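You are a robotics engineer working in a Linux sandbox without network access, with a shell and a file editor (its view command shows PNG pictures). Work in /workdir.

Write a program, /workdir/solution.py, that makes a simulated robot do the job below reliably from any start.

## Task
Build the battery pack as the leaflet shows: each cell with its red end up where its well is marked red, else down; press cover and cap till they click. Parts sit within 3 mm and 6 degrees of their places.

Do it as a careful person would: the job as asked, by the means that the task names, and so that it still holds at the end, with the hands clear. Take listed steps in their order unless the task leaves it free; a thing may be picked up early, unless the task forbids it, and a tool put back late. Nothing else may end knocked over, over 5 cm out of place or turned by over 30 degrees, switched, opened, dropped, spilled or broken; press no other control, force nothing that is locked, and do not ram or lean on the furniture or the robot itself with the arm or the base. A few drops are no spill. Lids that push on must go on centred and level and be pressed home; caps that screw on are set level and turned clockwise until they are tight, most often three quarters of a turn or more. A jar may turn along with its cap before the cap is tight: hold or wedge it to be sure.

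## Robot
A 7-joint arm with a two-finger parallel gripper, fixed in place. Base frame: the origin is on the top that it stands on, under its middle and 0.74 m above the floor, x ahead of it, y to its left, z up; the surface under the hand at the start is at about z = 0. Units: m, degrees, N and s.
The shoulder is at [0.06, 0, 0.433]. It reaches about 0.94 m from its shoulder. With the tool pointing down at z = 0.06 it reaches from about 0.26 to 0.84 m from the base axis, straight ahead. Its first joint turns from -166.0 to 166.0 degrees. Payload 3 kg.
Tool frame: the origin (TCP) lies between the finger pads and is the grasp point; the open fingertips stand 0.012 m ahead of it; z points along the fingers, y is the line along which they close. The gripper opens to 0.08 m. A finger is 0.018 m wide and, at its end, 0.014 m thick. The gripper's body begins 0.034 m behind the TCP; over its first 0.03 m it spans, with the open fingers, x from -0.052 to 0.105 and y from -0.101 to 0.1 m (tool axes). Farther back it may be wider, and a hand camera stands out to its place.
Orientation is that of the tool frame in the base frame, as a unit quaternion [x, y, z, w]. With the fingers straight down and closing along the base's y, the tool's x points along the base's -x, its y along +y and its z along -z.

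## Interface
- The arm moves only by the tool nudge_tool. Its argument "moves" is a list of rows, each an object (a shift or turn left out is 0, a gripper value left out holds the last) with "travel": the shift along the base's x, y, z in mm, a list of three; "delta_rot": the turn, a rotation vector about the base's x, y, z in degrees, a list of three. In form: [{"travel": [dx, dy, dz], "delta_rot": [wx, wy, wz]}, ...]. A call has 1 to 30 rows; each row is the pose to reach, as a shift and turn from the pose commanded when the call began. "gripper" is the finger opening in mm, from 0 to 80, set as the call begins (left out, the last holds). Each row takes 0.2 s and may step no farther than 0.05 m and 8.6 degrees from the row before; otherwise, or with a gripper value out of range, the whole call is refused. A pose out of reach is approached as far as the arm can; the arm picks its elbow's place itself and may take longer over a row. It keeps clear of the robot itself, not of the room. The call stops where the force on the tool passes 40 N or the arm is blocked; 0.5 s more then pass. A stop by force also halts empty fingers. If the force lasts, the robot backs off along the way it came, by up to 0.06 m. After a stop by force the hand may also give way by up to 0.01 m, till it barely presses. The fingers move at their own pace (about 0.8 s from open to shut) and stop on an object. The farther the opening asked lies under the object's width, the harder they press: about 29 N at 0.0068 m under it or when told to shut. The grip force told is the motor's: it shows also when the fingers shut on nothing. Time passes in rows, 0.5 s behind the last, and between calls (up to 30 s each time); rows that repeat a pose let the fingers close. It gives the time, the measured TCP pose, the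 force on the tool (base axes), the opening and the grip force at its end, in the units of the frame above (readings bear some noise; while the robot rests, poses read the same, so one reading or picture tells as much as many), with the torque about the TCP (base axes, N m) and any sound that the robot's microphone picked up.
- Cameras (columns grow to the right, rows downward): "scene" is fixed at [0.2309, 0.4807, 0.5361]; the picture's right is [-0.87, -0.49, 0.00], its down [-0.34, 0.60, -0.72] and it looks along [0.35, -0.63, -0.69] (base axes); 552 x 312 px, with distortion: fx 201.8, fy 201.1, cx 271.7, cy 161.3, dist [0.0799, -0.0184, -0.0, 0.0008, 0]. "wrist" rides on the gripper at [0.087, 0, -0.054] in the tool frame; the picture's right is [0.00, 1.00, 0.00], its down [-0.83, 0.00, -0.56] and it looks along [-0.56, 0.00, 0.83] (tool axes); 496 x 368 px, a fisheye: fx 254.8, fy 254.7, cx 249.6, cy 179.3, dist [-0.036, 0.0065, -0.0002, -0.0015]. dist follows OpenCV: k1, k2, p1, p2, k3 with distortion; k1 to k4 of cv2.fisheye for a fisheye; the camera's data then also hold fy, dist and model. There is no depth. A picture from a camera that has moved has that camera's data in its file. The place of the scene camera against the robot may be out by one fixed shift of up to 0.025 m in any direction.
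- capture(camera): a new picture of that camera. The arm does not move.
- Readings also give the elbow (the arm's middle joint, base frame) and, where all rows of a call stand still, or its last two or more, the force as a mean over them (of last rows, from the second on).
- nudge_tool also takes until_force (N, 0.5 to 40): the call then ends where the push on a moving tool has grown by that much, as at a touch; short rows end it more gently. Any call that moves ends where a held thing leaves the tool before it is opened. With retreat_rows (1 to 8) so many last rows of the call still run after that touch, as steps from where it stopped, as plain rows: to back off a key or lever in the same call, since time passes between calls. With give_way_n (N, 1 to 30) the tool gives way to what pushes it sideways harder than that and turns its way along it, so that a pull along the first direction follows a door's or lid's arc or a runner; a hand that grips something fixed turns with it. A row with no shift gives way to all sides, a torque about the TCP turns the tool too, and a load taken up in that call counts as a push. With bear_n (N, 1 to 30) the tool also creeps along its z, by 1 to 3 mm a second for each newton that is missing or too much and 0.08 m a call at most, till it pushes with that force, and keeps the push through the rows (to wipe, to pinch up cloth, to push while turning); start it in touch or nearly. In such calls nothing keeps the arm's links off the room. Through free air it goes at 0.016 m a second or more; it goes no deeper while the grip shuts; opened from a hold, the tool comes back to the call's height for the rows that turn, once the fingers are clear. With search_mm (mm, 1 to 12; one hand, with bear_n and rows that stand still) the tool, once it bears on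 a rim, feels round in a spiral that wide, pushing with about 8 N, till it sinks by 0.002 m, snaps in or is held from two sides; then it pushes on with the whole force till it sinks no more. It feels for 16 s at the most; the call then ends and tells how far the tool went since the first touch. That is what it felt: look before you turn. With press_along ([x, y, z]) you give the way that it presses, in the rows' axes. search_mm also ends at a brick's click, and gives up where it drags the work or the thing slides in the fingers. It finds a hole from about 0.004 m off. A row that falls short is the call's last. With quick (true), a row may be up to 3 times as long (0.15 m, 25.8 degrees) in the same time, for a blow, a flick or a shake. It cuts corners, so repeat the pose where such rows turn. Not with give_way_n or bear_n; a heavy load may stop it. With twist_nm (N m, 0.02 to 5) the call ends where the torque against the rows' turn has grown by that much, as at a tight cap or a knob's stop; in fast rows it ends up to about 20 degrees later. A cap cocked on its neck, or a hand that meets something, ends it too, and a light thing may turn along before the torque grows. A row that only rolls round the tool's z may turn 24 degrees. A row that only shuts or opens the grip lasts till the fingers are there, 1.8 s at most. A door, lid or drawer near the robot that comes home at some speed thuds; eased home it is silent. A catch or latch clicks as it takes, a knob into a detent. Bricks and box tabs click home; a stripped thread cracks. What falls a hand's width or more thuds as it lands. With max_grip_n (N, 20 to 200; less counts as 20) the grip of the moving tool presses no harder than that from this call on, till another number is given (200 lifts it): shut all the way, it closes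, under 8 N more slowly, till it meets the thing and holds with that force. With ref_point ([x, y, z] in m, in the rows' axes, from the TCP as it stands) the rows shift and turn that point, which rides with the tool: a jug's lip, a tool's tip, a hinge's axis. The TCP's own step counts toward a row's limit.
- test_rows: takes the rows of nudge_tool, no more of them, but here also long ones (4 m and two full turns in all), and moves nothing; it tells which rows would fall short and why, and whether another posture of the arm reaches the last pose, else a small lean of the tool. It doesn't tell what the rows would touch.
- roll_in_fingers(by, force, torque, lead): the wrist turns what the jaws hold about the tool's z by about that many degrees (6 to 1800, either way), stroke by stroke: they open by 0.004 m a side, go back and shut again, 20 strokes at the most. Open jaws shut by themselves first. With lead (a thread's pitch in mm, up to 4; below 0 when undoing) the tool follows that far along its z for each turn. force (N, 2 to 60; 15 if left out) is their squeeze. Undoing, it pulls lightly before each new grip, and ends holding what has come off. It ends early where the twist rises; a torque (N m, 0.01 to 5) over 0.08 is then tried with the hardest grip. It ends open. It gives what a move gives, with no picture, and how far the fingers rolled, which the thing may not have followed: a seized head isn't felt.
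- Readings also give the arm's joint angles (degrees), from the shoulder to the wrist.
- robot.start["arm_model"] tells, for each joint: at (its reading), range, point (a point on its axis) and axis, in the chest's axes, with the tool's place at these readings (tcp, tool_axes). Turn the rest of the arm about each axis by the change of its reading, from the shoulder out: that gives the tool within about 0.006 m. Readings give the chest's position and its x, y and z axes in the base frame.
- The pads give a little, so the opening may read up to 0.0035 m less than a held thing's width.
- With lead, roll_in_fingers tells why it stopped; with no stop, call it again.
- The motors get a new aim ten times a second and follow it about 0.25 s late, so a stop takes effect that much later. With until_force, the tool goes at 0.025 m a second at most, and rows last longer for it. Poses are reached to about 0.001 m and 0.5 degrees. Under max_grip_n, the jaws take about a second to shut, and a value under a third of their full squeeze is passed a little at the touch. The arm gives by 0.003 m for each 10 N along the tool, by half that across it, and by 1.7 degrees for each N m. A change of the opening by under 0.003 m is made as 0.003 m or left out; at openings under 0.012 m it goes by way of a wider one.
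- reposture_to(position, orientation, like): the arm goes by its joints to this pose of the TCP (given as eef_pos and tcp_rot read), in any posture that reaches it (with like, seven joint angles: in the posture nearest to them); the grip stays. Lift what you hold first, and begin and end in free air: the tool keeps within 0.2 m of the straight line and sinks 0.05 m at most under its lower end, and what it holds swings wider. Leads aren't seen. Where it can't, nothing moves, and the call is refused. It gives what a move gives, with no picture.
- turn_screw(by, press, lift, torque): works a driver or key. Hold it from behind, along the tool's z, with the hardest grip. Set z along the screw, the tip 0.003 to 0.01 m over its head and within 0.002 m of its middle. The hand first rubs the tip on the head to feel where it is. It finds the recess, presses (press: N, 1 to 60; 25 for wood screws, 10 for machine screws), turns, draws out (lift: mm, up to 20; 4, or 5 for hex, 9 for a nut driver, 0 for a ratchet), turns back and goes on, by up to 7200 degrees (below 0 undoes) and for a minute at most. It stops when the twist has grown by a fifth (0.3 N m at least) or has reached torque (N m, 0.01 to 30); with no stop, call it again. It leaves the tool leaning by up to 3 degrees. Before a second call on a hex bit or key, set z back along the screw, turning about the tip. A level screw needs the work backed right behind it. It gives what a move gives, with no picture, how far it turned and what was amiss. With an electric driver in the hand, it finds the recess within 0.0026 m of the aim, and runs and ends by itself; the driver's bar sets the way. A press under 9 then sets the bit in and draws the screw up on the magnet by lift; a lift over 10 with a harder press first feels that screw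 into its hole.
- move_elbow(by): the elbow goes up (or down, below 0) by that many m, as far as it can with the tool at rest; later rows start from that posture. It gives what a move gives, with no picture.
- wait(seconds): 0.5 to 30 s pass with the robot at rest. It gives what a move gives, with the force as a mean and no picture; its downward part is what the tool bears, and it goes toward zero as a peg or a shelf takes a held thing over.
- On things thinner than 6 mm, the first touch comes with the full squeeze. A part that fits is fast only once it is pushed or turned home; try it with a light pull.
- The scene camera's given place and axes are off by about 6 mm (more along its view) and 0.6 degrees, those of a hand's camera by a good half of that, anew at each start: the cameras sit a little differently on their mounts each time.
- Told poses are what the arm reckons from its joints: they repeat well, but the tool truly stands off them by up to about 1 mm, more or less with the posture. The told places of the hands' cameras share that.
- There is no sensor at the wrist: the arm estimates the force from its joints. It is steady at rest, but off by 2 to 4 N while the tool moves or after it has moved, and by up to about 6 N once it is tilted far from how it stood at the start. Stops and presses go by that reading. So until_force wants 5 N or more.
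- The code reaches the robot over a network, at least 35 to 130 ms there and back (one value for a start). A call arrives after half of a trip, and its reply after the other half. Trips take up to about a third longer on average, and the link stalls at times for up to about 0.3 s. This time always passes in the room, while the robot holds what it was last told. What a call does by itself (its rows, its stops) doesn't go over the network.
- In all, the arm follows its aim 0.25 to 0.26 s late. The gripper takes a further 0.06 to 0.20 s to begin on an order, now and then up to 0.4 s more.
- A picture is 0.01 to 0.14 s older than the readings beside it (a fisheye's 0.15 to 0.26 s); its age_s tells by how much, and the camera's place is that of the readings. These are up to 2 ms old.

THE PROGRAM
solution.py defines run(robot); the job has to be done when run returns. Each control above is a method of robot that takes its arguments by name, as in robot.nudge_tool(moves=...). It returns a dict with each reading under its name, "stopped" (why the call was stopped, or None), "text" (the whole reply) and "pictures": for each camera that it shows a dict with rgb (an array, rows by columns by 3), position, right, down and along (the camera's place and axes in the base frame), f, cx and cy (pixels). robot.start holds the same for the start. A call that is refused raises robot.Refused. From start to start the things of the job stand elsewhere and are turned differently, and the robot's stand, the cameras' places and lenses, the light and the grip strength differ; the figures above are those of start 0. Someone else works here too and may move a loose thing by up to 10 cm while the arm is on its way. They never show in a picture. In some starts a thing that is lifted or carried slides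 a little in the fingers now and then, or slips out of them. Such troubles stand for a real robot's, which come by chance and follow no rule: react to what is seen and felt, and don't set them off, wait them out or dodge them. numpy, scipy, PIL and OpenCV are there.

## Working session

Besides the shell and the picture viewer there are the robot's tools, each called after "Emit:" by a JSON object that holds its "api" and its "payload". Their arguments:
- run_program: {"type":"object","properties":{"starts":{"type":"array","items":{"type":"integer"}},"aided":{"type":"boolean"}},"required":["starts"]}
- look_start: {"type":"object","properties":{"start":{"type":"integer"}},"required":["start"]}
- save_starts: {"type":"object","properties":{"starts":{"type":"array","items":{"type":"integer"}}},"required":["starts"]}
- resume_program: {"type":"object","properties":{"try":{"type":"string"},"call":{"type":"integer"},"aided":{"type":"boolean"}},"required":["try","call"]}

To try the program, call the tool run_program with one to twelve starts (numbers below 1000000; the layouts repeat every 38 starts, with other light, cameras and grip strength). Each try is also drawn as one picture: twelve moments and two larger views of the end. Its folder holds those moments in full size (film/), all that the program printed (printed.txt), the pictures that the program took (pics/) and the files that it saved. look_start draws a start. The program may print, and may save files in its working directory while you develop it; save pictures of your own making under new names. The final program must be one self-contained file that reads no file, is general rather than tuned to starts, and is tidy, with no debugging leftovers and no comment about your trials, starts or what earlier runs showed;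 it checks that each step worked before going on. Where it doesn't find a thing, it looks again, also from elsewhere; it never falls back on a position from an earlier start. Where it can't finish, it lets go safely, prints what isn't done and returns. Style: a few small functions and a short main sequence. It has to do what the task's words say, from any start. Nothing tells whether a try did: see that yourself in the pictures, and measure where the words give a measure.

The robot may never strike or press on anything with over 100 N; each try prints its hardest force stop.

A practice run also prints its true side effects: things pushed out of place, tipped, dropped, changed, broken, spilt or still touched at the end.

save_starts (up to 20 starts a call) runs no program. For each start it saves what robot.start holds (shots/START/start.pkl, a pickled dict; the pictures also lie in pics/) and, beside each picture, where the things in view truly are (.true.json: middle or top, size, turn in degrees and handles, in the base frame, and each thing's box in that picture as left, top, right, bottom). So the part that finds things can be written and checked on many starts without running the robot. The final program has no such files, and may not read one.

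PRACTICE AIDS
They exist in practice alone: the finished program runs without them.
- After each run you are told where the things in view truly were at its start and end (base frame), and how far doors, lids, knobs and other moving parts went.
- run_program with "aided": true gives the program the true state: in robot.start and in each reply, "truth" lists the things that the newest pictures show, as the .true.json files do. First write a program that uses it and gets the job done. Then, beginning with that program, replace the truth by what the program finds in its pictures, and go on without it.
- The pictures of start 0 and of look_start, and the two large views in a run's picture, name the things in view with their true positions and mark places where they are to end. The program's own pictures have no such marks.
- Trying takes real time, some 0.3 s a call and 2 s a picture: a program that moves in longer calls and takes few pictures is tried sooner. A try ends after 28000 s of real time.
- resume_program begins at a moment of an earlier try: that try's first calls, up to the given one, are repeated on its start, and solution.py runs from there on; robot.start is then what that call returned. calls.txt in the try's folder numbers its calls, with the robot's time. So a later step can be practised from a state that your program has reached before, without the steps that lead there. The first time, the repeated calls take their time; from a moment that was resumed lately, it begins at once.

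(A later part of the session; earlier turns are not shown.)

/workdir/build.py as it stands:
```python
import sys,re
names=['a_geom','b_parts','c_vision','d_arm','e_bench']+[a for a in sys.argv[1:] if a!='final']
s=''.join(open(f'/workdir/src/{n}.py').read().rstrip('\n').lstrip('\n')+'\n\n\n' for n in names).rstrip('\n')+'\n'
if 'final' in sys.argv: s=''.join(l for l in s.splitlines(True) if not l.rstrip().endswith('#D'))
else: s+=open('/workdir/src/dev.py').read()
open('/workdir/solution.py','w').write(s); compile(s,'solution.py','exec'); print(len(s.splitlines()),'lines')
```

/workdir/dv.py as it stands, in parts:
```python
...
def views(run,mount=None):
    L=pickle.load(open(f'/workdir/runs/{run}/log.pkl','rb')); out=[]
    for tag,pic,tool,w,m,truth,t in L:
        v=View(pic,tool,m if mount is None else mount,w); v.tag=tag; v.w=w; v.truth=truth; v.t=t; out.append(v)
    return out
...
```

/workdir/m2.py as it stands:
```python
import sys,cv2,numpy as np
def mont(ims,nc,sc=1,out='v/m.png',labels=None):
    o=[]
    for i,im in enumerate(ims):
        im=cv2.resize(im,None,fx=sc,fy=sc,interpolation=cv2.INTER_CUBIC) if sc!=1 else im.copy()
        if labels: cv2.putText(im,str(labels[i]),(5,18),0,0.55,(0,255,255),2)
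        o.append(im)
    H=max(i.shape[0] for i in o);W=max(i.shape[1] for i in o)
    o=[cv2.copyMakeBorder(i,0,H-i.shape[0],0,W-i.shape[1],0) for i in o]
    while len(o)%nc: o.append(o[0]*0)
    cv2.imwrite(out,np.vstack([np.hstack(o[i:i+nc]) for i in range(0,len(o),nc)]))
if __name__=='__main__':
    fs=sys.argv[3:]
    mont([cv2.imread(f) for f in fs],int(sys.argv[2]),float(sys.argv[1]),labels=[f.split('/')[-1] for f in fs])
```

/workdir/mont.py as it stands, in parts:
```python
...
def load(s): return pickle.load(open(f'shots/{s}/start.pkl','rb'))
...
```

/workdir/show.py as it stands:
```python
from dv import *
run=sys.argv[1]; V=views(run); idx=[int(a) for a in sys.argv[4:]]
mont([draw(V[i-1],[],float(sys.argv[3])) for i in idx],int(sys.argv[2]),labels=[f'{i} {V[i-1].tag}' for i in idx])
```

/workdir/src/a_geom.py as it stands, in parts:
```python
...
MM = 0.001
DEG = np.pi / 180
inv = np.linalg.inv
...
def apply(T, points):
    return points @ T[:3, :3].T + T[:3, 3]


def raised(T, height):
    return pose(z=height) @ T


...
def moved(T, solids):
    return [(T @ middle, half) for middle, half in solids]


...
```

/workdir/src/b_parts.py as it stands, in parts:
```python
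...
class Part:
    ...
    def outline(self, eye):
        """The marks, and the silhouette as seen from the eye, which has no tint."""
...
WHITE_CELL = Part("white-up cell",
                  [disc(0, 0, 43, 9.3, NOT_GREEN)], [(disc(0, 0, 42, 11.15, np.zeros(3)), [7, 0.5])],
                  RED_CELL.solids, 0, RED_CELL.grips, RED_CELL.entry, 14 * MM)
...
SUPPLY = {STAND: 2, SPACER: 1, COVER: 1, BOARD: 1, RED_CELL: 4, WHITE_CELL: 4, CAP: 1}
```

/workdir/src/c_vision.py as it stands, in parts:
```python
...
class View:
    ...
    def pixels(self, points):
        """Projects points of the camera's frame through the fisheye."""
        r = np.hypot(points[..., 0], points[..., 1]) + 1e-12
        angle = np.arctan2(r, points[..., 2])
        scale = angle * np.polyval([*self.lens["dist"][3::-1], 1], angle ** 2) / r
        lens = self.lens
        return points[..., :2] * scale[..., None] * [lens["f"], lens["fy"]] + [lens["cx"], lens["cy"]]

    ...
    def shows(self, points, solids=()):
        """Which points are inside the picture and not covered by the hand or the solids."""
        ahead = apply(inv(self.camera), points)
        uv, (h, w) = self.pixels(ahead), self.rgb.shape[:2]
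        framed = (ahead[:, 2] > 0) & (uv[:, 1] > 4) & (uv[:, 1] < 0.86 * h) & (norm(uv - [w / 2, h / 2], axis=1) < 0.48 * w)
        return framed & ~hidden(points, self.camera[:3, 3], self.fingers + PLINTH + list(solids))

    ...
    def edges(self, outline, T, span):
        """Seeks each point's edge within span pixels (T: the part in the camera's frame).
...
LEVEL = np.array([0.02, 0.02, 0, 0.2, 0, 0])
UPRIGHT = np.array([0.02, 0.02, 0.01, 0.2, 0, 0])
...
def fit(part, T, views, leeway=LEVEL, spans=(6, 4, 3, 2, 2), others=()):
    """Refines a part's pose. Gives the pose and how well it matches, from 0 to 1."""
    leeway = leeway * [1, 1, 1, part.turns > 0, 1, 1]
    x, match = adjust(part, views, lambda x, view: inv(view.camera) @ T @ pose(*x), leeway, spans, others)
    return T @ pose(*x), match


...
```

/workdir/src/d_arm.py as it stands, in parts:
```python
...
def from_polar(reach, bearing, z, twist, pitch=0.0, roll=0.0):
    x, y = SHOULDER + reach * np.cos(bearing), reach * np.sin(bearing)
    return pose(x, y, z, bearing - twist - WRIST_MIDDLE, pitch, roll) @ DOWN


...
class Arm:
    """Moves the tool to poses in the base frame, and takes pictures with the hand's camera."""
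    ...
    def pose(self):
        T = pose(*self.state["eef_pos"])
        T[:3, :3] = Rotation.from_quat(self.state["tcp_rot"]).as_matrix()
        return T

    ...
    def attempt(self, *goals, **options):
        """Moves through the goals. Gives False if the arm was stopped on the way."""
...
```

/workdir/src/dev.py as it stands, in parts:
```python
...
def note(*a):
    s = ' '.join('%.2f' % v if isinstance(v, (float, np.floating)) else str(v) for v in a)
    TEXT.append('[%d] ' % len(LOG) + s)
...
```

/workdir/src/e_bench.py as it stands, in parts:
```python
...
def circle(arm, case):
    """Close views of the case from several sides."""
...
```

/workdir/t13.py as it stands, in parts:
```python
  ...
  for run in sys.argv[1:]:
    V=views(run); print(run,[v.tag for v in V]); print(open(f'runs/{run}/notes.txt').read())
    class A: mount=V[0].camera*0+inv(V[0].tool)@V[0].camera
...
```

View /workdir/v/m.png

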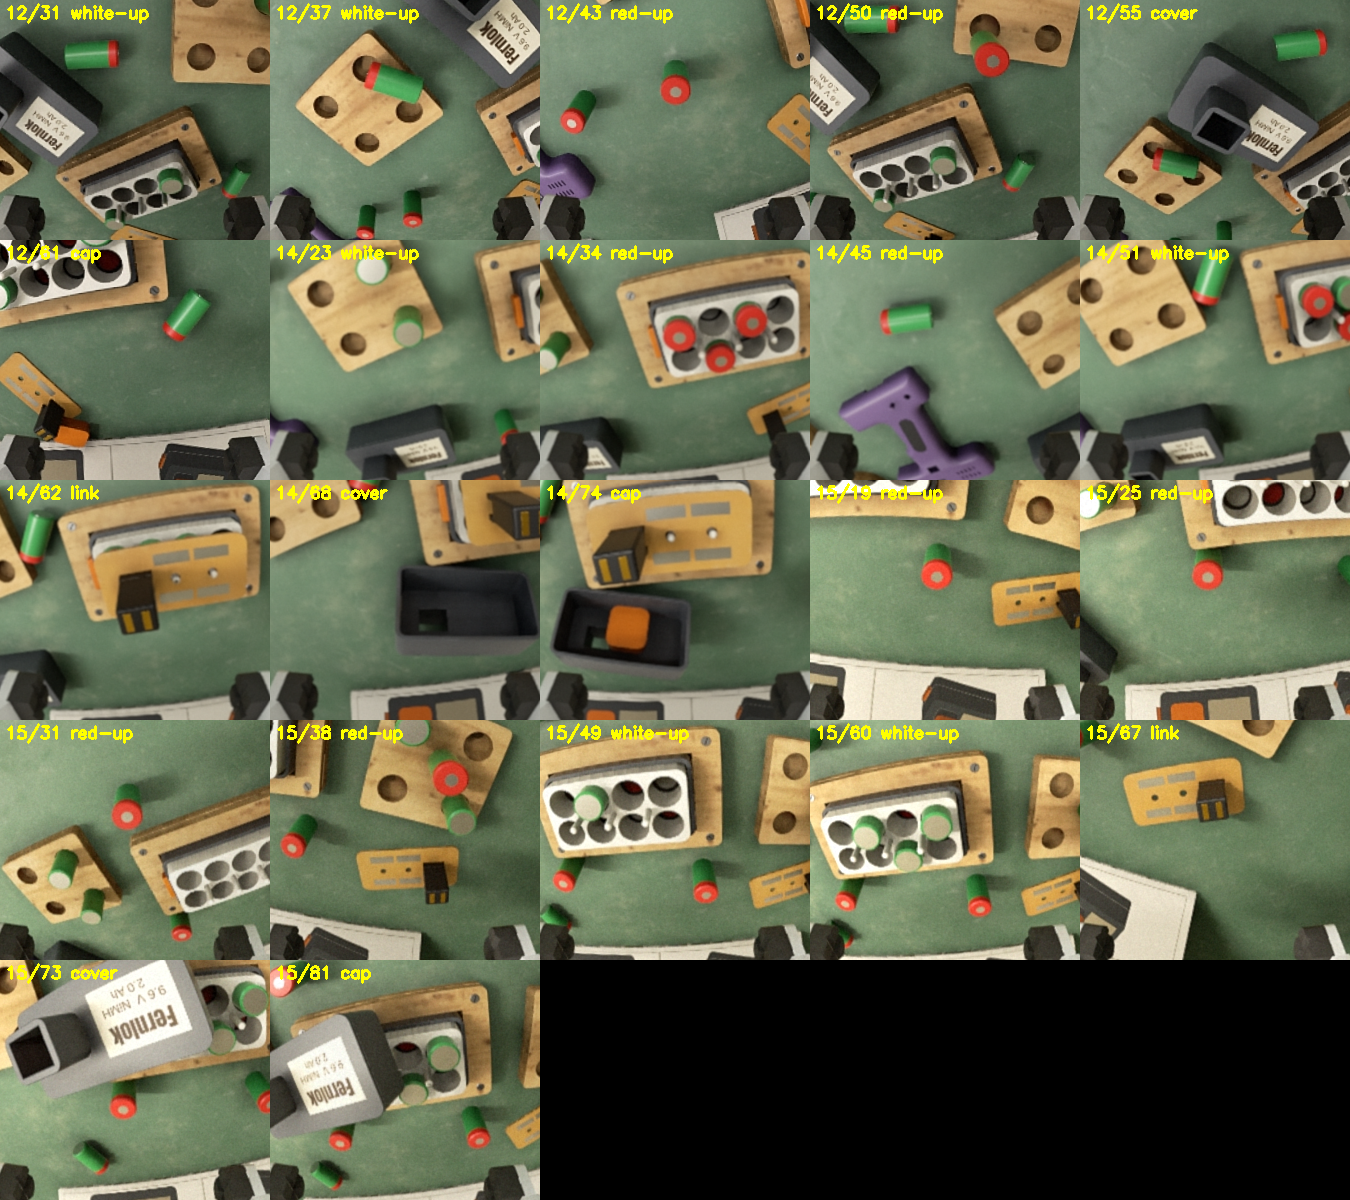

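```bash
cd /workdir; for s in 5 1; do sed -n '/== link/,/== cap/p' runs/013_start$s/notes.txt | grep -v "  seen\|mv t\|plan\|near" | cut -c1-90 | awk '{printf "%s | ", $0} END {print "\n"}'; done;  sed -n '/== /,$p' runs/013_start4/notes.txt | grep -v "  seen\|mv t\|plan\|near" | awk '/==/{n++} n==4{printf "%s | ", $0}'; echo; grep -h "track" runs/013_start{1,4,5,10}/notes.txt | cut -d' ' -f4- | awk '{printf "%s; ", $0}' | sed 's/track spacer //g; s/, 14.3//g' | fold -w 230
```

```text
[56] == link board [0.0, 0.0, 43.0] | [59]   gripped [0.7, -0.0, -0.1, 0.1, 0.2, 0.1] 0.92 | [60]   in hand [ 0.9 -0.2 -1.1  0.1] 0.70 0.76  | [60]   track spacer [0.6, -1.6, 14.3, 0.2] 0.79 | [60]   peck [0. 0.] [0.2 0.1 3.1] True | [61]   in hand [ 1.  -0.3 -1.2  0. ] 0.73 0.77  | [61]   lowered [0.2, 0.2, -0.3, -0.1, -0.1, 0.0] | [62]   seated [-0.2, 0.4, -0.9, 0.0, 0.5, 0.3] 0.96 | [62]   track spacer [0.7, -1.3, 14.3, 0.2] 0.73 | [62] == cover [0.0, 0.0, 17.7] | [65]   gripped [0.1, -0.2, 0.0, 0.1, -0.0, 0.0] 0.68 | [66]   in hand [ 0.2 -0.4 -0.  -0.1] 0.70 0.76  | [66]   track spacer [0.8, -1.4, 14.3, 0.2] 0.84 | [66]   peck [0. 0.] [ 1.   0.2 11.7] False | [66]   peck [-0.25  0.  ] [-0.1 -0.5 12.1] False | [66]   peck [-0.25  0.5 ] [-1.8  1.8 12.3] False | [66]   peck [-0.25  0.5 ] [-0.2  0.4 11.7] False | [66]   peck [-1.   -0.25] [-0.4 -1.3 11.9] False | [66]   peck [-1.   -0.25] [-0.4  0.4 11.9] False | [66]   peck [-1.   -0.25] [-2.1  0.6 12.1] False | [66]   peck [-1.   -0.25] [-0.6 -0.8 11.7] False | [66]   peck [ 0.75 -0.75] [ 1.1 -0.9 11.6] False | [66]   peck [0.5 1. ] [-0.9  1.8 12.3] False | [67]   in hand [ 0.2 -0.5 -0.3 -0. ] 0.60 0.72  | [67]   track spacer [0.9, -1.3, 14.3, 0.2] 0.60 | [67]   peck [0. 0.] [ 0.6 -0.3 11.3] False | [67]   peck [-0.25  0.25] [-0.7  0.  12.3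] False | [67]   peck [0.25 0.5 ] [-0.2  0.8 11.3] False | [67]   peck [-0.25 -0.75] [-0.4 -0.4 11.6] False | [67]   peck [0.75 0.5 ] [ 1.1  0.3 11.3] False | [67]   peck [ 0.25 -1.25] [ 0.4 -0.9 11.9] False | [67]   peck [0.75 1.25] [0.5 1.5 7.3] True | [68]   in hand [ 0.8 -1.  -0.3 -0.1] 0.39 0.65 SLID | [68]   lowered [0.7, 0.8, 2.3, -0.2, 0.2, 0.6] | [69]   seated [0.1, 0.9, 0.3, -0.5, 0.1, 0.1] 0.78 | [69]   track spacer [0.9, -1.3, 14.3, 0.2] 0.00 | [69] == cap [26.0, 0.0, 60.5] | 

[55] == link board [0.0, 0.0, 43.0] | [58]   gripped [-0.1, 0.4, -0.4, -0.1, 0.3, 0.4] 0.78 | [59]   in hand [ 0.2 -0.5  0.6  0.1] 0.63 0.83 SLID | [59]   track spacer [0.6, -1.8, 14.3, 0.2] 0.51 | [59]   peck [0. 0.] [ 0.4 -0.2  3.4] True | [60]   in hand [-0.2  0.1  0.3  0. ] 0.81 0.79  | [60]   lowered [0.6, 0.1, 0.5, -0.3, 0.1, -0.2] | [61]   seated [0.7, 0.4, 0.4, -0.2, 0.1, -0.3] 0.76 | [61]   track spacer [0.7, -1.5, 14.3, 0.2] 0.63 | [61] == cover [0.0, 0.0, 17.7] | [64]   gripped [0.3, 0.1, -0.1, 0.4, 0.1, 0.2] 0.51 | [65]   in hand [ 1.3 -1.  -0.3 -0. ] 0.52 0.67  | [65]   track spacer [0.8, -1.7, 14.3, 0.2] 0.59 | [65]   peck [0. 0.] [ 0.2  0.8 10.9] False | [65]   peck [ 0.   -0.25] [-0.1 -0.9 11.4] False | [65]   peck [-0.5  0. ] [-0.6  0.5 12.2] False | [65]   peck [ 0.5  -0.25] [ 1.2 -0.6 11.5] False | [65]   peck [0.25 0.  ] [-0.1  0.6 11.9] False | [65]   peck [ 0.25 -0.25] [ 0.4 -1.1 11.7] False | [65]   peck [0.5 0. ] [-0.1 -0.2 11.6] False | [65]   peck [-1.  -0.5] [-0.6  0.4 11.9] False | [65]   peck [-1.  -0.5] [-1.2 -0.8 11.7] False | [65]   peck [1.   0.25] [0.1 0.4 7.6] True | [66]   in hand [ 1.4 -1.3 -0.3 -0.1] 0.31 0.75 SLID | [66]   lowered [0.5, -0.3, 2.8, 0.2, 0.1, 0.3] | [67]   seated [0.1, 0.5, 1.0, -0.6, 0.1, -0.4] 0.79 | [67]   track spacer [0.8, -1.7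, 14.3, 0.2] 0.00 | [67] == cap [26.0, 0.0, 60.5] | 

[25] == red-up cell [13.0, 13.0, 0.0] | [28]   gripped [0.8, 0.1, 0.2, 0.3, -0.2, -0.1] 0.77 | [29]   in hand [-0.4  0.4 -0.4  0. ] 0.79 0.72  | [29]   track spacer [1.8, -1.9, 14.3, 0.1] 0.89 | [29]   peck [0. 0.] [ 0.2  0.9 28. ] False | [29]   peck [ 0.   -0.25] [ 0.4 -0.1 28.7] False | [29]   peck [-0.75  0.  ] [-1.1  0.1 28.2] False | [29]   peck [-0.25 -0.75] [-0.2 -1.8 29.4] False | [29]   peck [-0.5  -0.75] [-1.  -1.  29.2] False | [29]   peck [ 0.   -0.75] [ 0.1 -0.5 29. ] False | [29]   peck [1.25 0.25] [ 1.2  0.1 29.1] False | [29]   peck [-0.75  1.  ] [-0.4  1.  28.6] False | [29]   peck [ 1. -1.] [ 0.3 -0.9 29.1] False | [29]   peck [ 1.25 -0.75] [ 1.2 -1.1 29.4] False | [30]   in hand [-0.5 -0.2  4.1  0. ] 0.51 0.89 SLID | [30]   track spacer [1.8, -1.8, 14.3, 0.0] 0.92 | [30]   peck [0. 0.] [ 0.   0.8 25.2] True | [30]   lowered [0.2, 0.4, -0.4, -0.1, 0.2, -0.1] | [31]   seated [0.2, -0.2, -0.0, -0.0, 0.0, -0.0] 0.80 | [31]   track spacer [1.6, -2.1, 14.3, 0.0] 0.68 | 
track case [0.1, 0.1, 0.0, 0.0] 0.79; track case [0.2, 0.1, 0.0, 0.0] 0.48; [-0.1, 0.6, 0.2] 0.97; [0.6, -0.7, 0.3] 0.86; [0.7, -1.0, 0.3] 0.94; [1.1, -1.6, 0.3] 0.89; [1.4, -1.7, 0.2] 0.93; [1.7, -1.8, 0.2] 0.87; [1.7, -1.8, 0.2]
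 0.95; [1.6, -1.7, 0.2] 0.92; [1.5, -1.9, 0.2] 0.79; [1.1, -1.9, 0.2] 0.83; [1.2, -1.8, 0.2] 0.80; [0.7, -1.8, 0.2] 0.76; [0.8, -1.8, 0.2] 0.79; [0.9, -1.6, 0.2] 0.66; [0.8, -1.7, 0.2] 0.69; [0.8, -1.8, 0.2] 0.66; [0.6, -1.8, 0.2]
 0.51; [0.7, -1.5, 0.2] 0.63; [0.8, -1.7, 0.2] 0.59; [0.8, -1.7, 0.2] 0.00; track cover [0.9, -1.0, 32.0, -0.4] 0.41; track cover [0.9, -1.0, 32.0, -0.4] 0.40; track case [-0.1, 0.2, -0.0, -0.0] 0.82; track case [-0.4, 0.3, -0.0, 
-0.1] 0.76; [0.9, -0.2, -0.2] 0.91; [1.2, -1.1, -0.1] 0.71; [1.4, -1.3, -0.0] 0.91; [1.7, -2.1, 0.0] 0.81; [1.8, -1.9, 0.1] 0.89; [1.8, -1.8, 0.0] 0.92; [1.6, -2.1, 0.0] 0.68; [1.8, -2.1, 0.1] 0.92; [2.3, -1.8, 0.1] 0.86; [1.5, -1
.8, 0.1] 0.67; [1.5, -1.8, 0.1] 0.80; [1.6, -1.9, 0.1] 0.81; [1.4, -1.9, 0.1] 0.69; [1.5, -2.0, 0.1] 0.82; [1.7, -2.2, 0.1] 0.58; [1.6, -1.8, 0.1] 0.61; [1.5, -1.9, 0.1] 0.56; [1.5, -1.8, 0.1] 0.51; [1.5, -1.7, 0.1] 0.70; [1.6, -1
.6, 0.2] 0.68; [1.6, -1.6, 0.2] 0.00; track cover [1.2, -0.2, 32.0, 0.4] 0.51; track cover [0.9, -0.3, 32.0, 0.4] 0.70; track case [0.0, 0.2, 0.0, -0.1] 0.76; track case [-0.2, -0.0, -0.0, -0.0] 0.56; [0.1, -0.1, -0.1] 0.97; [0.3,
 -1.0, -0.0] 0.67; [0.4, -1.2, 0.1] 0.86; [0.1, -1.7, 0.2] 0.89; [0.2, -1.8, 0.2] 0.95; [0.3, -1.9, 0.2] 0.84; [0.5, -1.7, 0.2] 0.93; [1.0, -1.8, 0.2] 0.90; [0.8, -1.7, 0.2] 0.87; [0.6, -1.8, 0.2] 0.85; [0.8, -1.8, 0.2] 0.82; [0.6
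, -1.9, 0.2] 0.76; [0.5, -2.0, 0.2] 0.82; [0.5, -2.0, 0.2] 0.70; [0.4, -1.8, 0.2] 0.65; [0.3, -1.7, 0.2] 0.56; [0.6, -1.6, 0.2] 0.79; [0.7, -1.3, 0.2] 0.73; [0.8, -1.4, 0.2] 0.84; [0.9, -1.3, 0.2] 0.60; [0.9, -1.3, 0.2] 0.00; trac
k cover [0.7, -0.1, 32.0, -0.3] 0.68; track cover [0.8, -0.1, 32.0, -0.3] 0.73; track case [0.1, 0.1, 0.0, -0.0] 0.87; track case [0.1, -0.4, 0.0, 0.0] 0.62; [0.0, 0.1, -0.1] 0.97; [0.8, -0.6, -0.0] 0.92; [1.1, -0.5, -0.0] 0.95; [
1.2, -1.3, 0.0] 0.86; [1.5, -1.5, 0.2] 0.92; [1.6, -1.8, 0.2] 0.91; [1.5, -1.8, 0.2] 0.96; [1.7, -2.0, 0.2] 0.95; [1.4, -1.8, 0.2] 0.83; [1.1, -1.8, 0.1] 0.79; [1.4, -1.8, 0.2] 0.87; [1.7, -1.6, 0.2] 0.76; [1.6, -2.0, 0.2] 0.79; [
1.5, -1.8, 0.2] 0.74; [1.5, -1.9, 0.2] 0.71; [1.7, -2.0, 0.2] 0.64; [1.7, -1.9, 0.2] 0.76; [1.8, -1.7, 0.2] 0.80; [1.9, -1.7, 0.2] 0.71; [1.9, -1.7, 0.2] 0.00; track cover [1.1, -0.2, 32.0, 1.1] 0.48; track cover [1.0, -0.4, 32.0,
 1.1] 0.61; 
```

```bash
cd /workdir; python show.py 013_start5 3 0.9 62 65 66 67 68 69; grep -n "" runs/013_start5/notes.txt | grep "== " | tail -3
```

```text
155:[56] == link board [0.0, 0.0, 43.0]
170:[62] == cover [0.0, 0.0, 17.7]
221:[69] == cap [26.0, 0.0, 60.5]
```

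View /workdir/v/m.png

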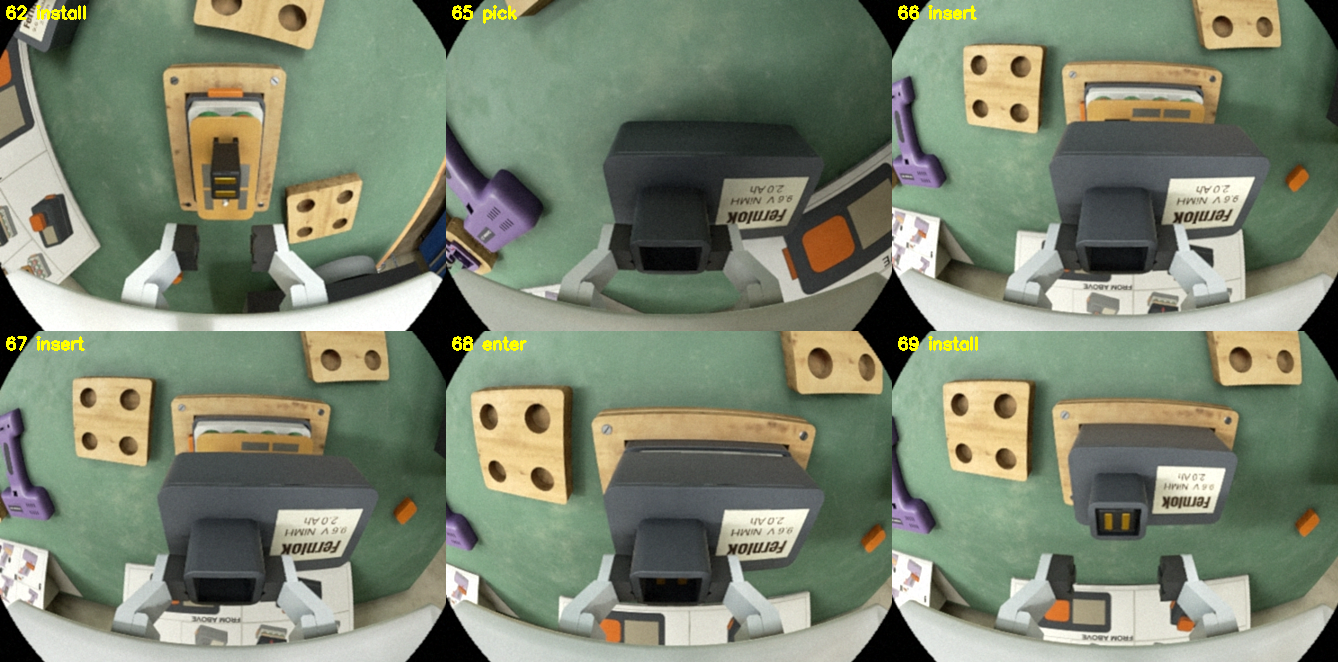

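```bash
cd /workdir; cat > src/x_dbg.py <<'EOF'
def run(robot):
    arm = Arm(robot)
    def err(T): return np.r_[(arm.pose - T)[:3, 3] / MM, Rotation.from_matrix((arm.pose @ inv(T))[:3, :3]).as_rotvec(degrees=True)]
    def go(*g, **o): arm.attempt(*g, **o)
    def stats(tag, E):
        E = np.array(E); D = E - E.mean(0)
        note(tag, 'mean', E.mean(0).round(2), 'sd', E.std(0).round(2), 'ac', ((D[1:] * D[:-1]).sum(0) / (D * D).sum(0))[:2].round(1))
    for reach, twist in ((0.38, 60), (0.48, -40)):
        T = from_polar(reach, 0.6, 0.14, twist * DEG); go(raised(T, .05), T, T)
        for tag, step, opts in (('7.5mm', .0075, dict(until_force=6)), ('3mm', .003, dict(until_force=6)), ('1mm', .001, {}), ('0mm', 0, {})):
            top, bot = [], []
            for k in range(12):
                go(raised(T, step), raised(T, step)); top.append(err(raised(T, step)))
                go(T, **opts); bot.append(err(T))
            stats(tag + ' top', top); stats(tag + ' bot', bot); stats(tag + ' dif', np.array(bot) - top)
        bot = []
        for k in range(12):
            go(raised(T, .0075), raised(T, .0075)); go(*[raised(T, h * MM) for h in np.arange(7, -.1, -1)], until_force=6); bot.append(err(T))
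        stats('slow bot', bot)
        E = []
        for k in range(12):
            arm.aim = arm.pose; go(T, T); E.append(err(T))
        note('homing', np.array(E)[:, :2].round(1).tolist())
EOF
python build.py x_dbg
```

```text
657 lines
```

Emit:
{"api": "run_program", "payload": {"starts": [5], "aided": true}}

```text
start 5: the program ran to its end; ended at 284 s after 266 calls; force stops 0; side effects: none; picture: runs/019_start5/film.png
truly, at the start (base frame, m): cell spacer middle [0.195, 0.373, 0.026], turned -121.0 degrees; battery cell middle [0.289, 0.016, 0.022], turned -6.0 degrees; battery cell middle [0.23, 0.138, 0.027], turned -167.0 degrees; battery cell middle [0.216, 0.278, 0.022], turned 12.0 degrees; battery cell middle [0.294, 0.097, 0.027], turned -167.0 degrees; battery cell middle [0.488, 0.195, 0.027], turned 169.0 degrees; battery cell middle [0.493, 0.023, 0.022], turned -82.0 degrees; battery cell middle [0.498, 0.248, 0.027], turned 169.0 degrees; battery cell middle [0.54, 0.313, 0.022], turned 13.0 degrees; link board middle [0.325, 0.397, 0.023], turned -162.0 degrees; battery cover middle [0.545, 0.404, 0.036], turned -34.0 degrees; terminal cap middle [0.077, 0.354, 0.008], turned -123.0 degrees; cell stand middle [0.519, 0.216, 0.009], turned -11.0 degrees; cell stand middle [0.262, 0.118, 0.009], turned 13.0 degrees
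truly, at the end (base frame, m): cell spacer middle [0.195, 0.373, 0.026], turned -121.0 degrees; battery cell middle [0.289, 0.016, 0.022], turned -6.0 degrees; battery cell middle [0.23, 0.138, 0.027], turned -167.0 degrees; battery cell middle [0.216, 0.278, 0.022], turned 12.0 degrees; battery cell middle [0.294, 0.097, 0.027], turned -167.0 degrees; battery cell middle [0.488, 0.195, 0.027], turned 169.0 degrees; battery cell middle [0.498, 0.248, 0.027], turned 169.0 degrees; battery cell middle [0.54, 0.313, 0.022], turned 13.0 degrees; link board middle [0.325, 0.397, 0.023], turned -162.0 degrees; battery cover middle [0.545, 0.404, 0.036], turned -34.0 degrees; terminal cap middle [0.077, 0.354, 0.008], turned -123.0 degrees; battery case middle [0.363, 0.25, 0.021], turned 0.0 degrees; cell stand middle [0.519, 0.216, 0.009], turned -11.0 degrees; cell stand middle [0.262, 0.118, 0.009], turned 13.0 degrees; battery pack leaflet middle [0.36, 0.574, 0.133], turned 0.0 degrees; upper drill shell middle [0.753, 0.27, 0.015], turned 0.0 degrees
solution.py:604: RuntimeWarning: invalid value encountered in divide
  note(tag, 'mean', E.mean(0).round(2), 'sd', E.std(0).round(2), 'ac', ((D[1:] * D[:-1]).sum(0) / (D * D).sum(0))[:2].round(1))
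```

```bash
cd /workdir; cat $(ls -d runs/*_start5 | tail -1)/notes.txt | cut -c1-200
```

```text
[0] 7.5mm top mean [-0.23  0.14 -0.08  0.05 -0.32 -0.04] sd [0.29 0.2  0.14 0.01 0.04 0.  ] ac [-0.1 -0.3]
[0] 7.5mm bot mean [-0.38  0.21 -0.23  0.06 -0.34 -0.04] sd [0.23 0.27 0.31 0.   0.   0.  ] ac [-0.3  0.3]
[0] 7.5mm dif mean [-0.15  0.07 -0.15  0.   -0.02  0.  ] sd [0.27 0.33 0.3  0.01 0.04 0.  ] ac [-0.2 -0.1]
[0] 3mm top mean [-0.31 -0.06 -0.23 -0.04 -0.27 -0.04] sd [0.13 0.07 0.29 0.06 0.04 0.  ] ac [-0.1 -0. ]
[0] 3mm bot mean [-0.16  0.14  0.21  0.06 -0.34 -0.04] sd [0.08 0.1  0.28 0.   0.   0.  ] ac [ 0.3 -0.2]
[0] 3mm dif mean [ 0.15  0.2   0.44  0.1  -0.07  0.  ] sd [0.15 0.12 0.46 0.06 0.04 0.  ] ac [ 0.1 -0.3]
[0] 1mm top mean [-0.2  -0.07 -0.36  0.06 -0.34 -0.04] sd [0.11 0.09 0.2  0.   0.   0.  ] ac [0.  0.1]
[0] 1mm bot mean [-0.18 -0.05  0.03  0.06 -0.34 -0.04] sd [0.06 0.08 0.4  0.   0.   0.  ] ac [ 0.3 -0.4]
[0] 1mm dif mean [0.03 0.02 0.39 0.   0.   0.  ] sd [0.12 0.12 0.53 0.   0.   0.  ] ac [0.1 0.2]
[0] 0mm top mean [-0.23 -0.06  0.5   0.06 -0.34 -0.04] sd [0. 0. 0. 0. 0. 0.] ac [nan nan]
[0] 0mm bot mean [-0.23 -0.06  0.5   0.06 -0.34 -0.04] sd [0. 0. 0. 0. 0. 0.] ac [nan nan]
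[0] 0mm dif mean [0. 0. 0. 0. 0. 0.] sd [0. 0. 0. 0. 0. 0.] ac [nan nan]
[0] slow bot mean [-0.38  0.29  0.13  0.06 -0.33 -0.04] sd [0.2  0.18 0.23 0.01 0.03 0.  ] ac [ 0.2 -0.4]
[0] homing [[0.5, -0.5], [-0.2, 1.0], [0.3, -0.2], [0.2, 0.1], [-0.0, 0.0], [-0.0, 0.0], [-0.1, 0.0], [-0.2, 0.0], [-0.2, 0.0], [-0.2, 0.1], [-0.1, 0.1], [0.9, -0.1]]
[0] 7.5mm top mean [ 0.35 -0.48 -0.52  0.37  0.18  0.21] sd [0.17 0.25 0.27 0.   0.   0.  ] ac [ 0.5 -0.2]
[0] 7.5mm bot mean [ 0.55 -0.29 -0.33  0.36  0.16  0.21] sd [0.25 0.22 0.26 0.02 0.04 0.  ] ac [-0.2 -0.5]
[0] 7.5mm dif mean [ 0.2   0.19  0.18 -0.01 -0.02  0.  ] sd [0.32 0.42 0.32 0.02 0.04 0.  ] ac [ 0.  -0.3]
[0] 3mm top mean [ 0.49 -0.48 -0.32  0.37  0.18  0.21] sd [0.19 0.12 0.16 0.   0.   0.  ] ac [ 0.4 -0.1]
[0] 3mm bot mean [ 0.58 -0.5  -0.38  0.37  0.18  0.21] sd [0.25 0.15 0.22 0.   0.   0.  ] ac [ 0. -0.]
[0] 3mm dif mean [ 0.09 -0.03 -0.07  0.    0.    0.  ] sd [0.35 0.23 0.23 0.   0.   0.  ] ac [-0.1 -0.1]
[0] 1mm top mean [ 0.51 -0.69 -0.23  0.37  0.18  0.21] sd [0.12 0.08 0.19 0.   0.   0.  ] ac [-0.1  0.1]
[0] 1mm bot mean [ 0.5  -0.75 -0.34  0.37  0.18  0.21] sd [0.08 0.11 0.32 0.   0.   0.  ] ac [-0.6  0. ]
[0] 1mm dif mean [-0.01 -0.06 -0.11  0.    0.    0.  ] sd [0.11 0.1  0.33 0.   0.   0.  ] ac [-0.  -0.2]
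[0] 0mm top mean [ 0.74 -0.68 -0.51  0.37  0.18  0.21] sd [0.   0.05 0.03 0.   0.   0.  ] ac [ nan -0.4]
[0] 0mm bot mean [ 0.74 -0.67 -0.5   0.37  0.18  0.21] sd [0.   0.05 0.   0.   0.   0.  ] ac [ nan -0.4]
[0] 0mm dif mean [0.   0.01 0.01 0.   0.   0.  ] sd [0.   0.05 0.03 0.   0.   0.  ] ac [ nan -0.4]
[0] slow bot mean [ 0.28  0.   -0.21  0.37  0.18  0.21] sd [0.22 0.18 0.42 0.   0.   0.  ] ac [ 0.6 -0.3]
[0] homing [[0.2, 0.2], [0.2, -0.6], [0.0, -0.0], [-0.1, -0.0], [-0.3, 0.1], [-0.2, -0.0], [0.7, -0.0], [-0.5, 0.3], [0.2, -0.8], [-0.4, 0.4], [0.6, 0.1], [-0.3, 0.2]]
[0] cpu 0.50
```

```bash
cd /workdir; cat > t18.py <<'EOF'
from dv import *
import re,glob,collections
P={p.name:p for p in SUPPLY}
R=collections.defaultdict(list)
for run in sorted(glob.glob('runs/01[23]_*')):
    V=views(run.split('/')[1]); name=None
    for l in open(run+'/notes.txt'):
        if '] ==' in l: name=l.split('==')[1].split('[')[0].strip()
        m=re.match(r'\[(\d+)\]   near (\[.*?\])',l)
        if m: n=eval(m.group(2)); T=pose(n[0]*MM,n[1]*MM,n[2]*MM,n[3]*DEG)
        m=re.match(r'\[(\d+)\]   gripped',l)
        if m:
            i=int(m.group(1)); part=P[name]; row=[]
            for v in (V[i-3],V[i-2],V[i-1]):
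                A,m0=fit(part,T,[v],LEVEL,(4,3,2,2)); B,m1=fit(part,A,[v],UPRIGHT,(3,2,2))
                d=(v.tool[:3,:3].T@(B-A)[:3,3])/MM; row+=[(B-A)[2,3]/MM,d[0],m0,m1]
            B,m1=fit(part,T,[V[i-3],V[i-2]],UPRIGHT,(3,2,2)); row+=[(B-T)[2,3]/MM]
            R[name].append(row)
np.set_printoptions(linewidth=200,suppress=True)
for k,v in R.items(): print(k,len(v),'\n  ',np.mean(v,0).round(2),'\n  ',np.std(v,0).round(2))
EOF
python t18.py; python - <<'EOF'
import json,glob
d=json.load(open(glob.glob('/workdir/shots/0/pics/*scene*.true.json')[0]))
d=d if isinstance(d,list) else list(d.values())[0]
print({t['name']:t.get('size') for t in d} if isinstance(d[0],dict) else d[:3])
EOF
```

```text
spacer 12 
   [-0.41 -0.23  0.97  0.97 -0.19 -0.18  0.9   0.91 -0.15 -0.17  0.82  0.84 -0.23] 
   [0.25 0.15 0.02 0.01 0.17 0.16 0.03 0.04 0.16 0.18 0.04 0.03 0.23]
red-up cell 42 
   [-1.2  -0.73  0.91  0.92 -0.18 -0.17  0.89  0.9   0.21  0.26  0.84  0.85  0.27] 
   [0.54 0.34 0.07 0.07 0.3  0.29 0.09 0.09 0.34 0.42 0.11 0.1  0.44]
white-up cell 39 
   [-3.05 -1.83  0.58  0.66 -0.14 -0.15  0.59  0.6   0.9   1.29  0.45  0.48 -0.05] 
   [1.62 1.07 0.06 0.05 0.56 0.59 0.05 0.05 0.59 0.84 0.1  0.09 0.63]
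link board 9 
   [0.24 0.13 0.93 0.93 0.4  0.34 0.86 0.9  0.47 0.43 0.81 0.88 0.39] 
   [0.26 0.14 0.03 0.03 0.31 0.27 0.06 0.04 0.36 0.32 0.08 0.04 0.35]
cover 9 
   [0.11 0.03 0.75 0.75 0.27 0.25 0.72 0.75 0.48 0.51 0.62 0.71 0.23] 
   [0.42 0.22 0.04 0.04 0.33 0.3  0.07 0.06 0.31 0.45 0.09 0.09 0.31]
cap 6 
   [0.16 0.09 0.96 0.96 0.14 0.12 0.91 0.91 0.14 0.14 0.83 0.86 0.32] 
   [0.36 0.19 0.02 0.02 0.24 0.22 0.05 0.05 0.22 0.24 0.05 0.04 0.26]Traceback (most recent call last):
  File "<stdin>", line 4, in <module>
TypeError: 'float' object is not subscriptable
```

```bash
cd /workdir; cat > t19.py <<'EOF'
from dv import *
import re,glob
ims=[]
for run in ['013_start1','013_start4','013_start5','013_start10','012_start2']:
    V=views(run); name=None; k=0
    for l in open(f'runs/{run}/notes.txt'):
        if '] ==' in l: name=l.split('==')[1].split('[')[0].strip()
        m=re.match(r'\[(\d+)\]   near (\[.*?\])',l)
        if m and name=='white-up cell' and k==0:
            k=1; i=int(m.group(1)); n=eval(m.group(2)); T=pose(n[0]*MM,n[1]*MM,n[2]*MM)
            for v in (V[i-2],V[i-1]):
                c=v.pixels(apply(inv(v.camera)@T,np.array([[0,0,.028]])))[0]; r=32 if v is V[i-2] else 48; sc=140/r
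                crop=(c[0]-r,c[1]-r*1.2,c[0]+r,c[1]+r*1.2)
                im=cv2.resize(v.lens['rgb'][:,:,::-1],None,fx=sc,fy=sc,interpolation=cv2.INTER_CUBIC)
                A,mt=fit(WHITE_CELL,T,[v],LEVEL,(4,3,2,2))
                o=WHITE_CELL.outline((inv(A)@v.camera)[:3,3]); o=o[v.shows(apply(A,o[:,0]),moved(A,WHITE_CELL.solids))]
                g,ac,w=v.edges(o,inv(v.camera)@A,2); u=v.pixels(apply(inv(v.camera)@A,o[:,0])); e=((u-g)*ac).sum(1)
                for p,ee,ww in zip(u,e,w): cv2.circle(im,tuple(((p+.5)*sc-.5).round().astype(int)),2,(255,255,0) if abs(ee)<.7 and ww>.5 else (0,0,255) if ww>.5 else (255,0,255),-1)
                ims.append(cv2.resize(im[int(crop[1]*sc):int(crop[3]*sc),int(crop[0]*sc):int(crop[2]*sc)],(270,324)))
mont(ims[0::2]+ims[1::2],5)
EOF
python t19.py
```

```text
(no output)
```

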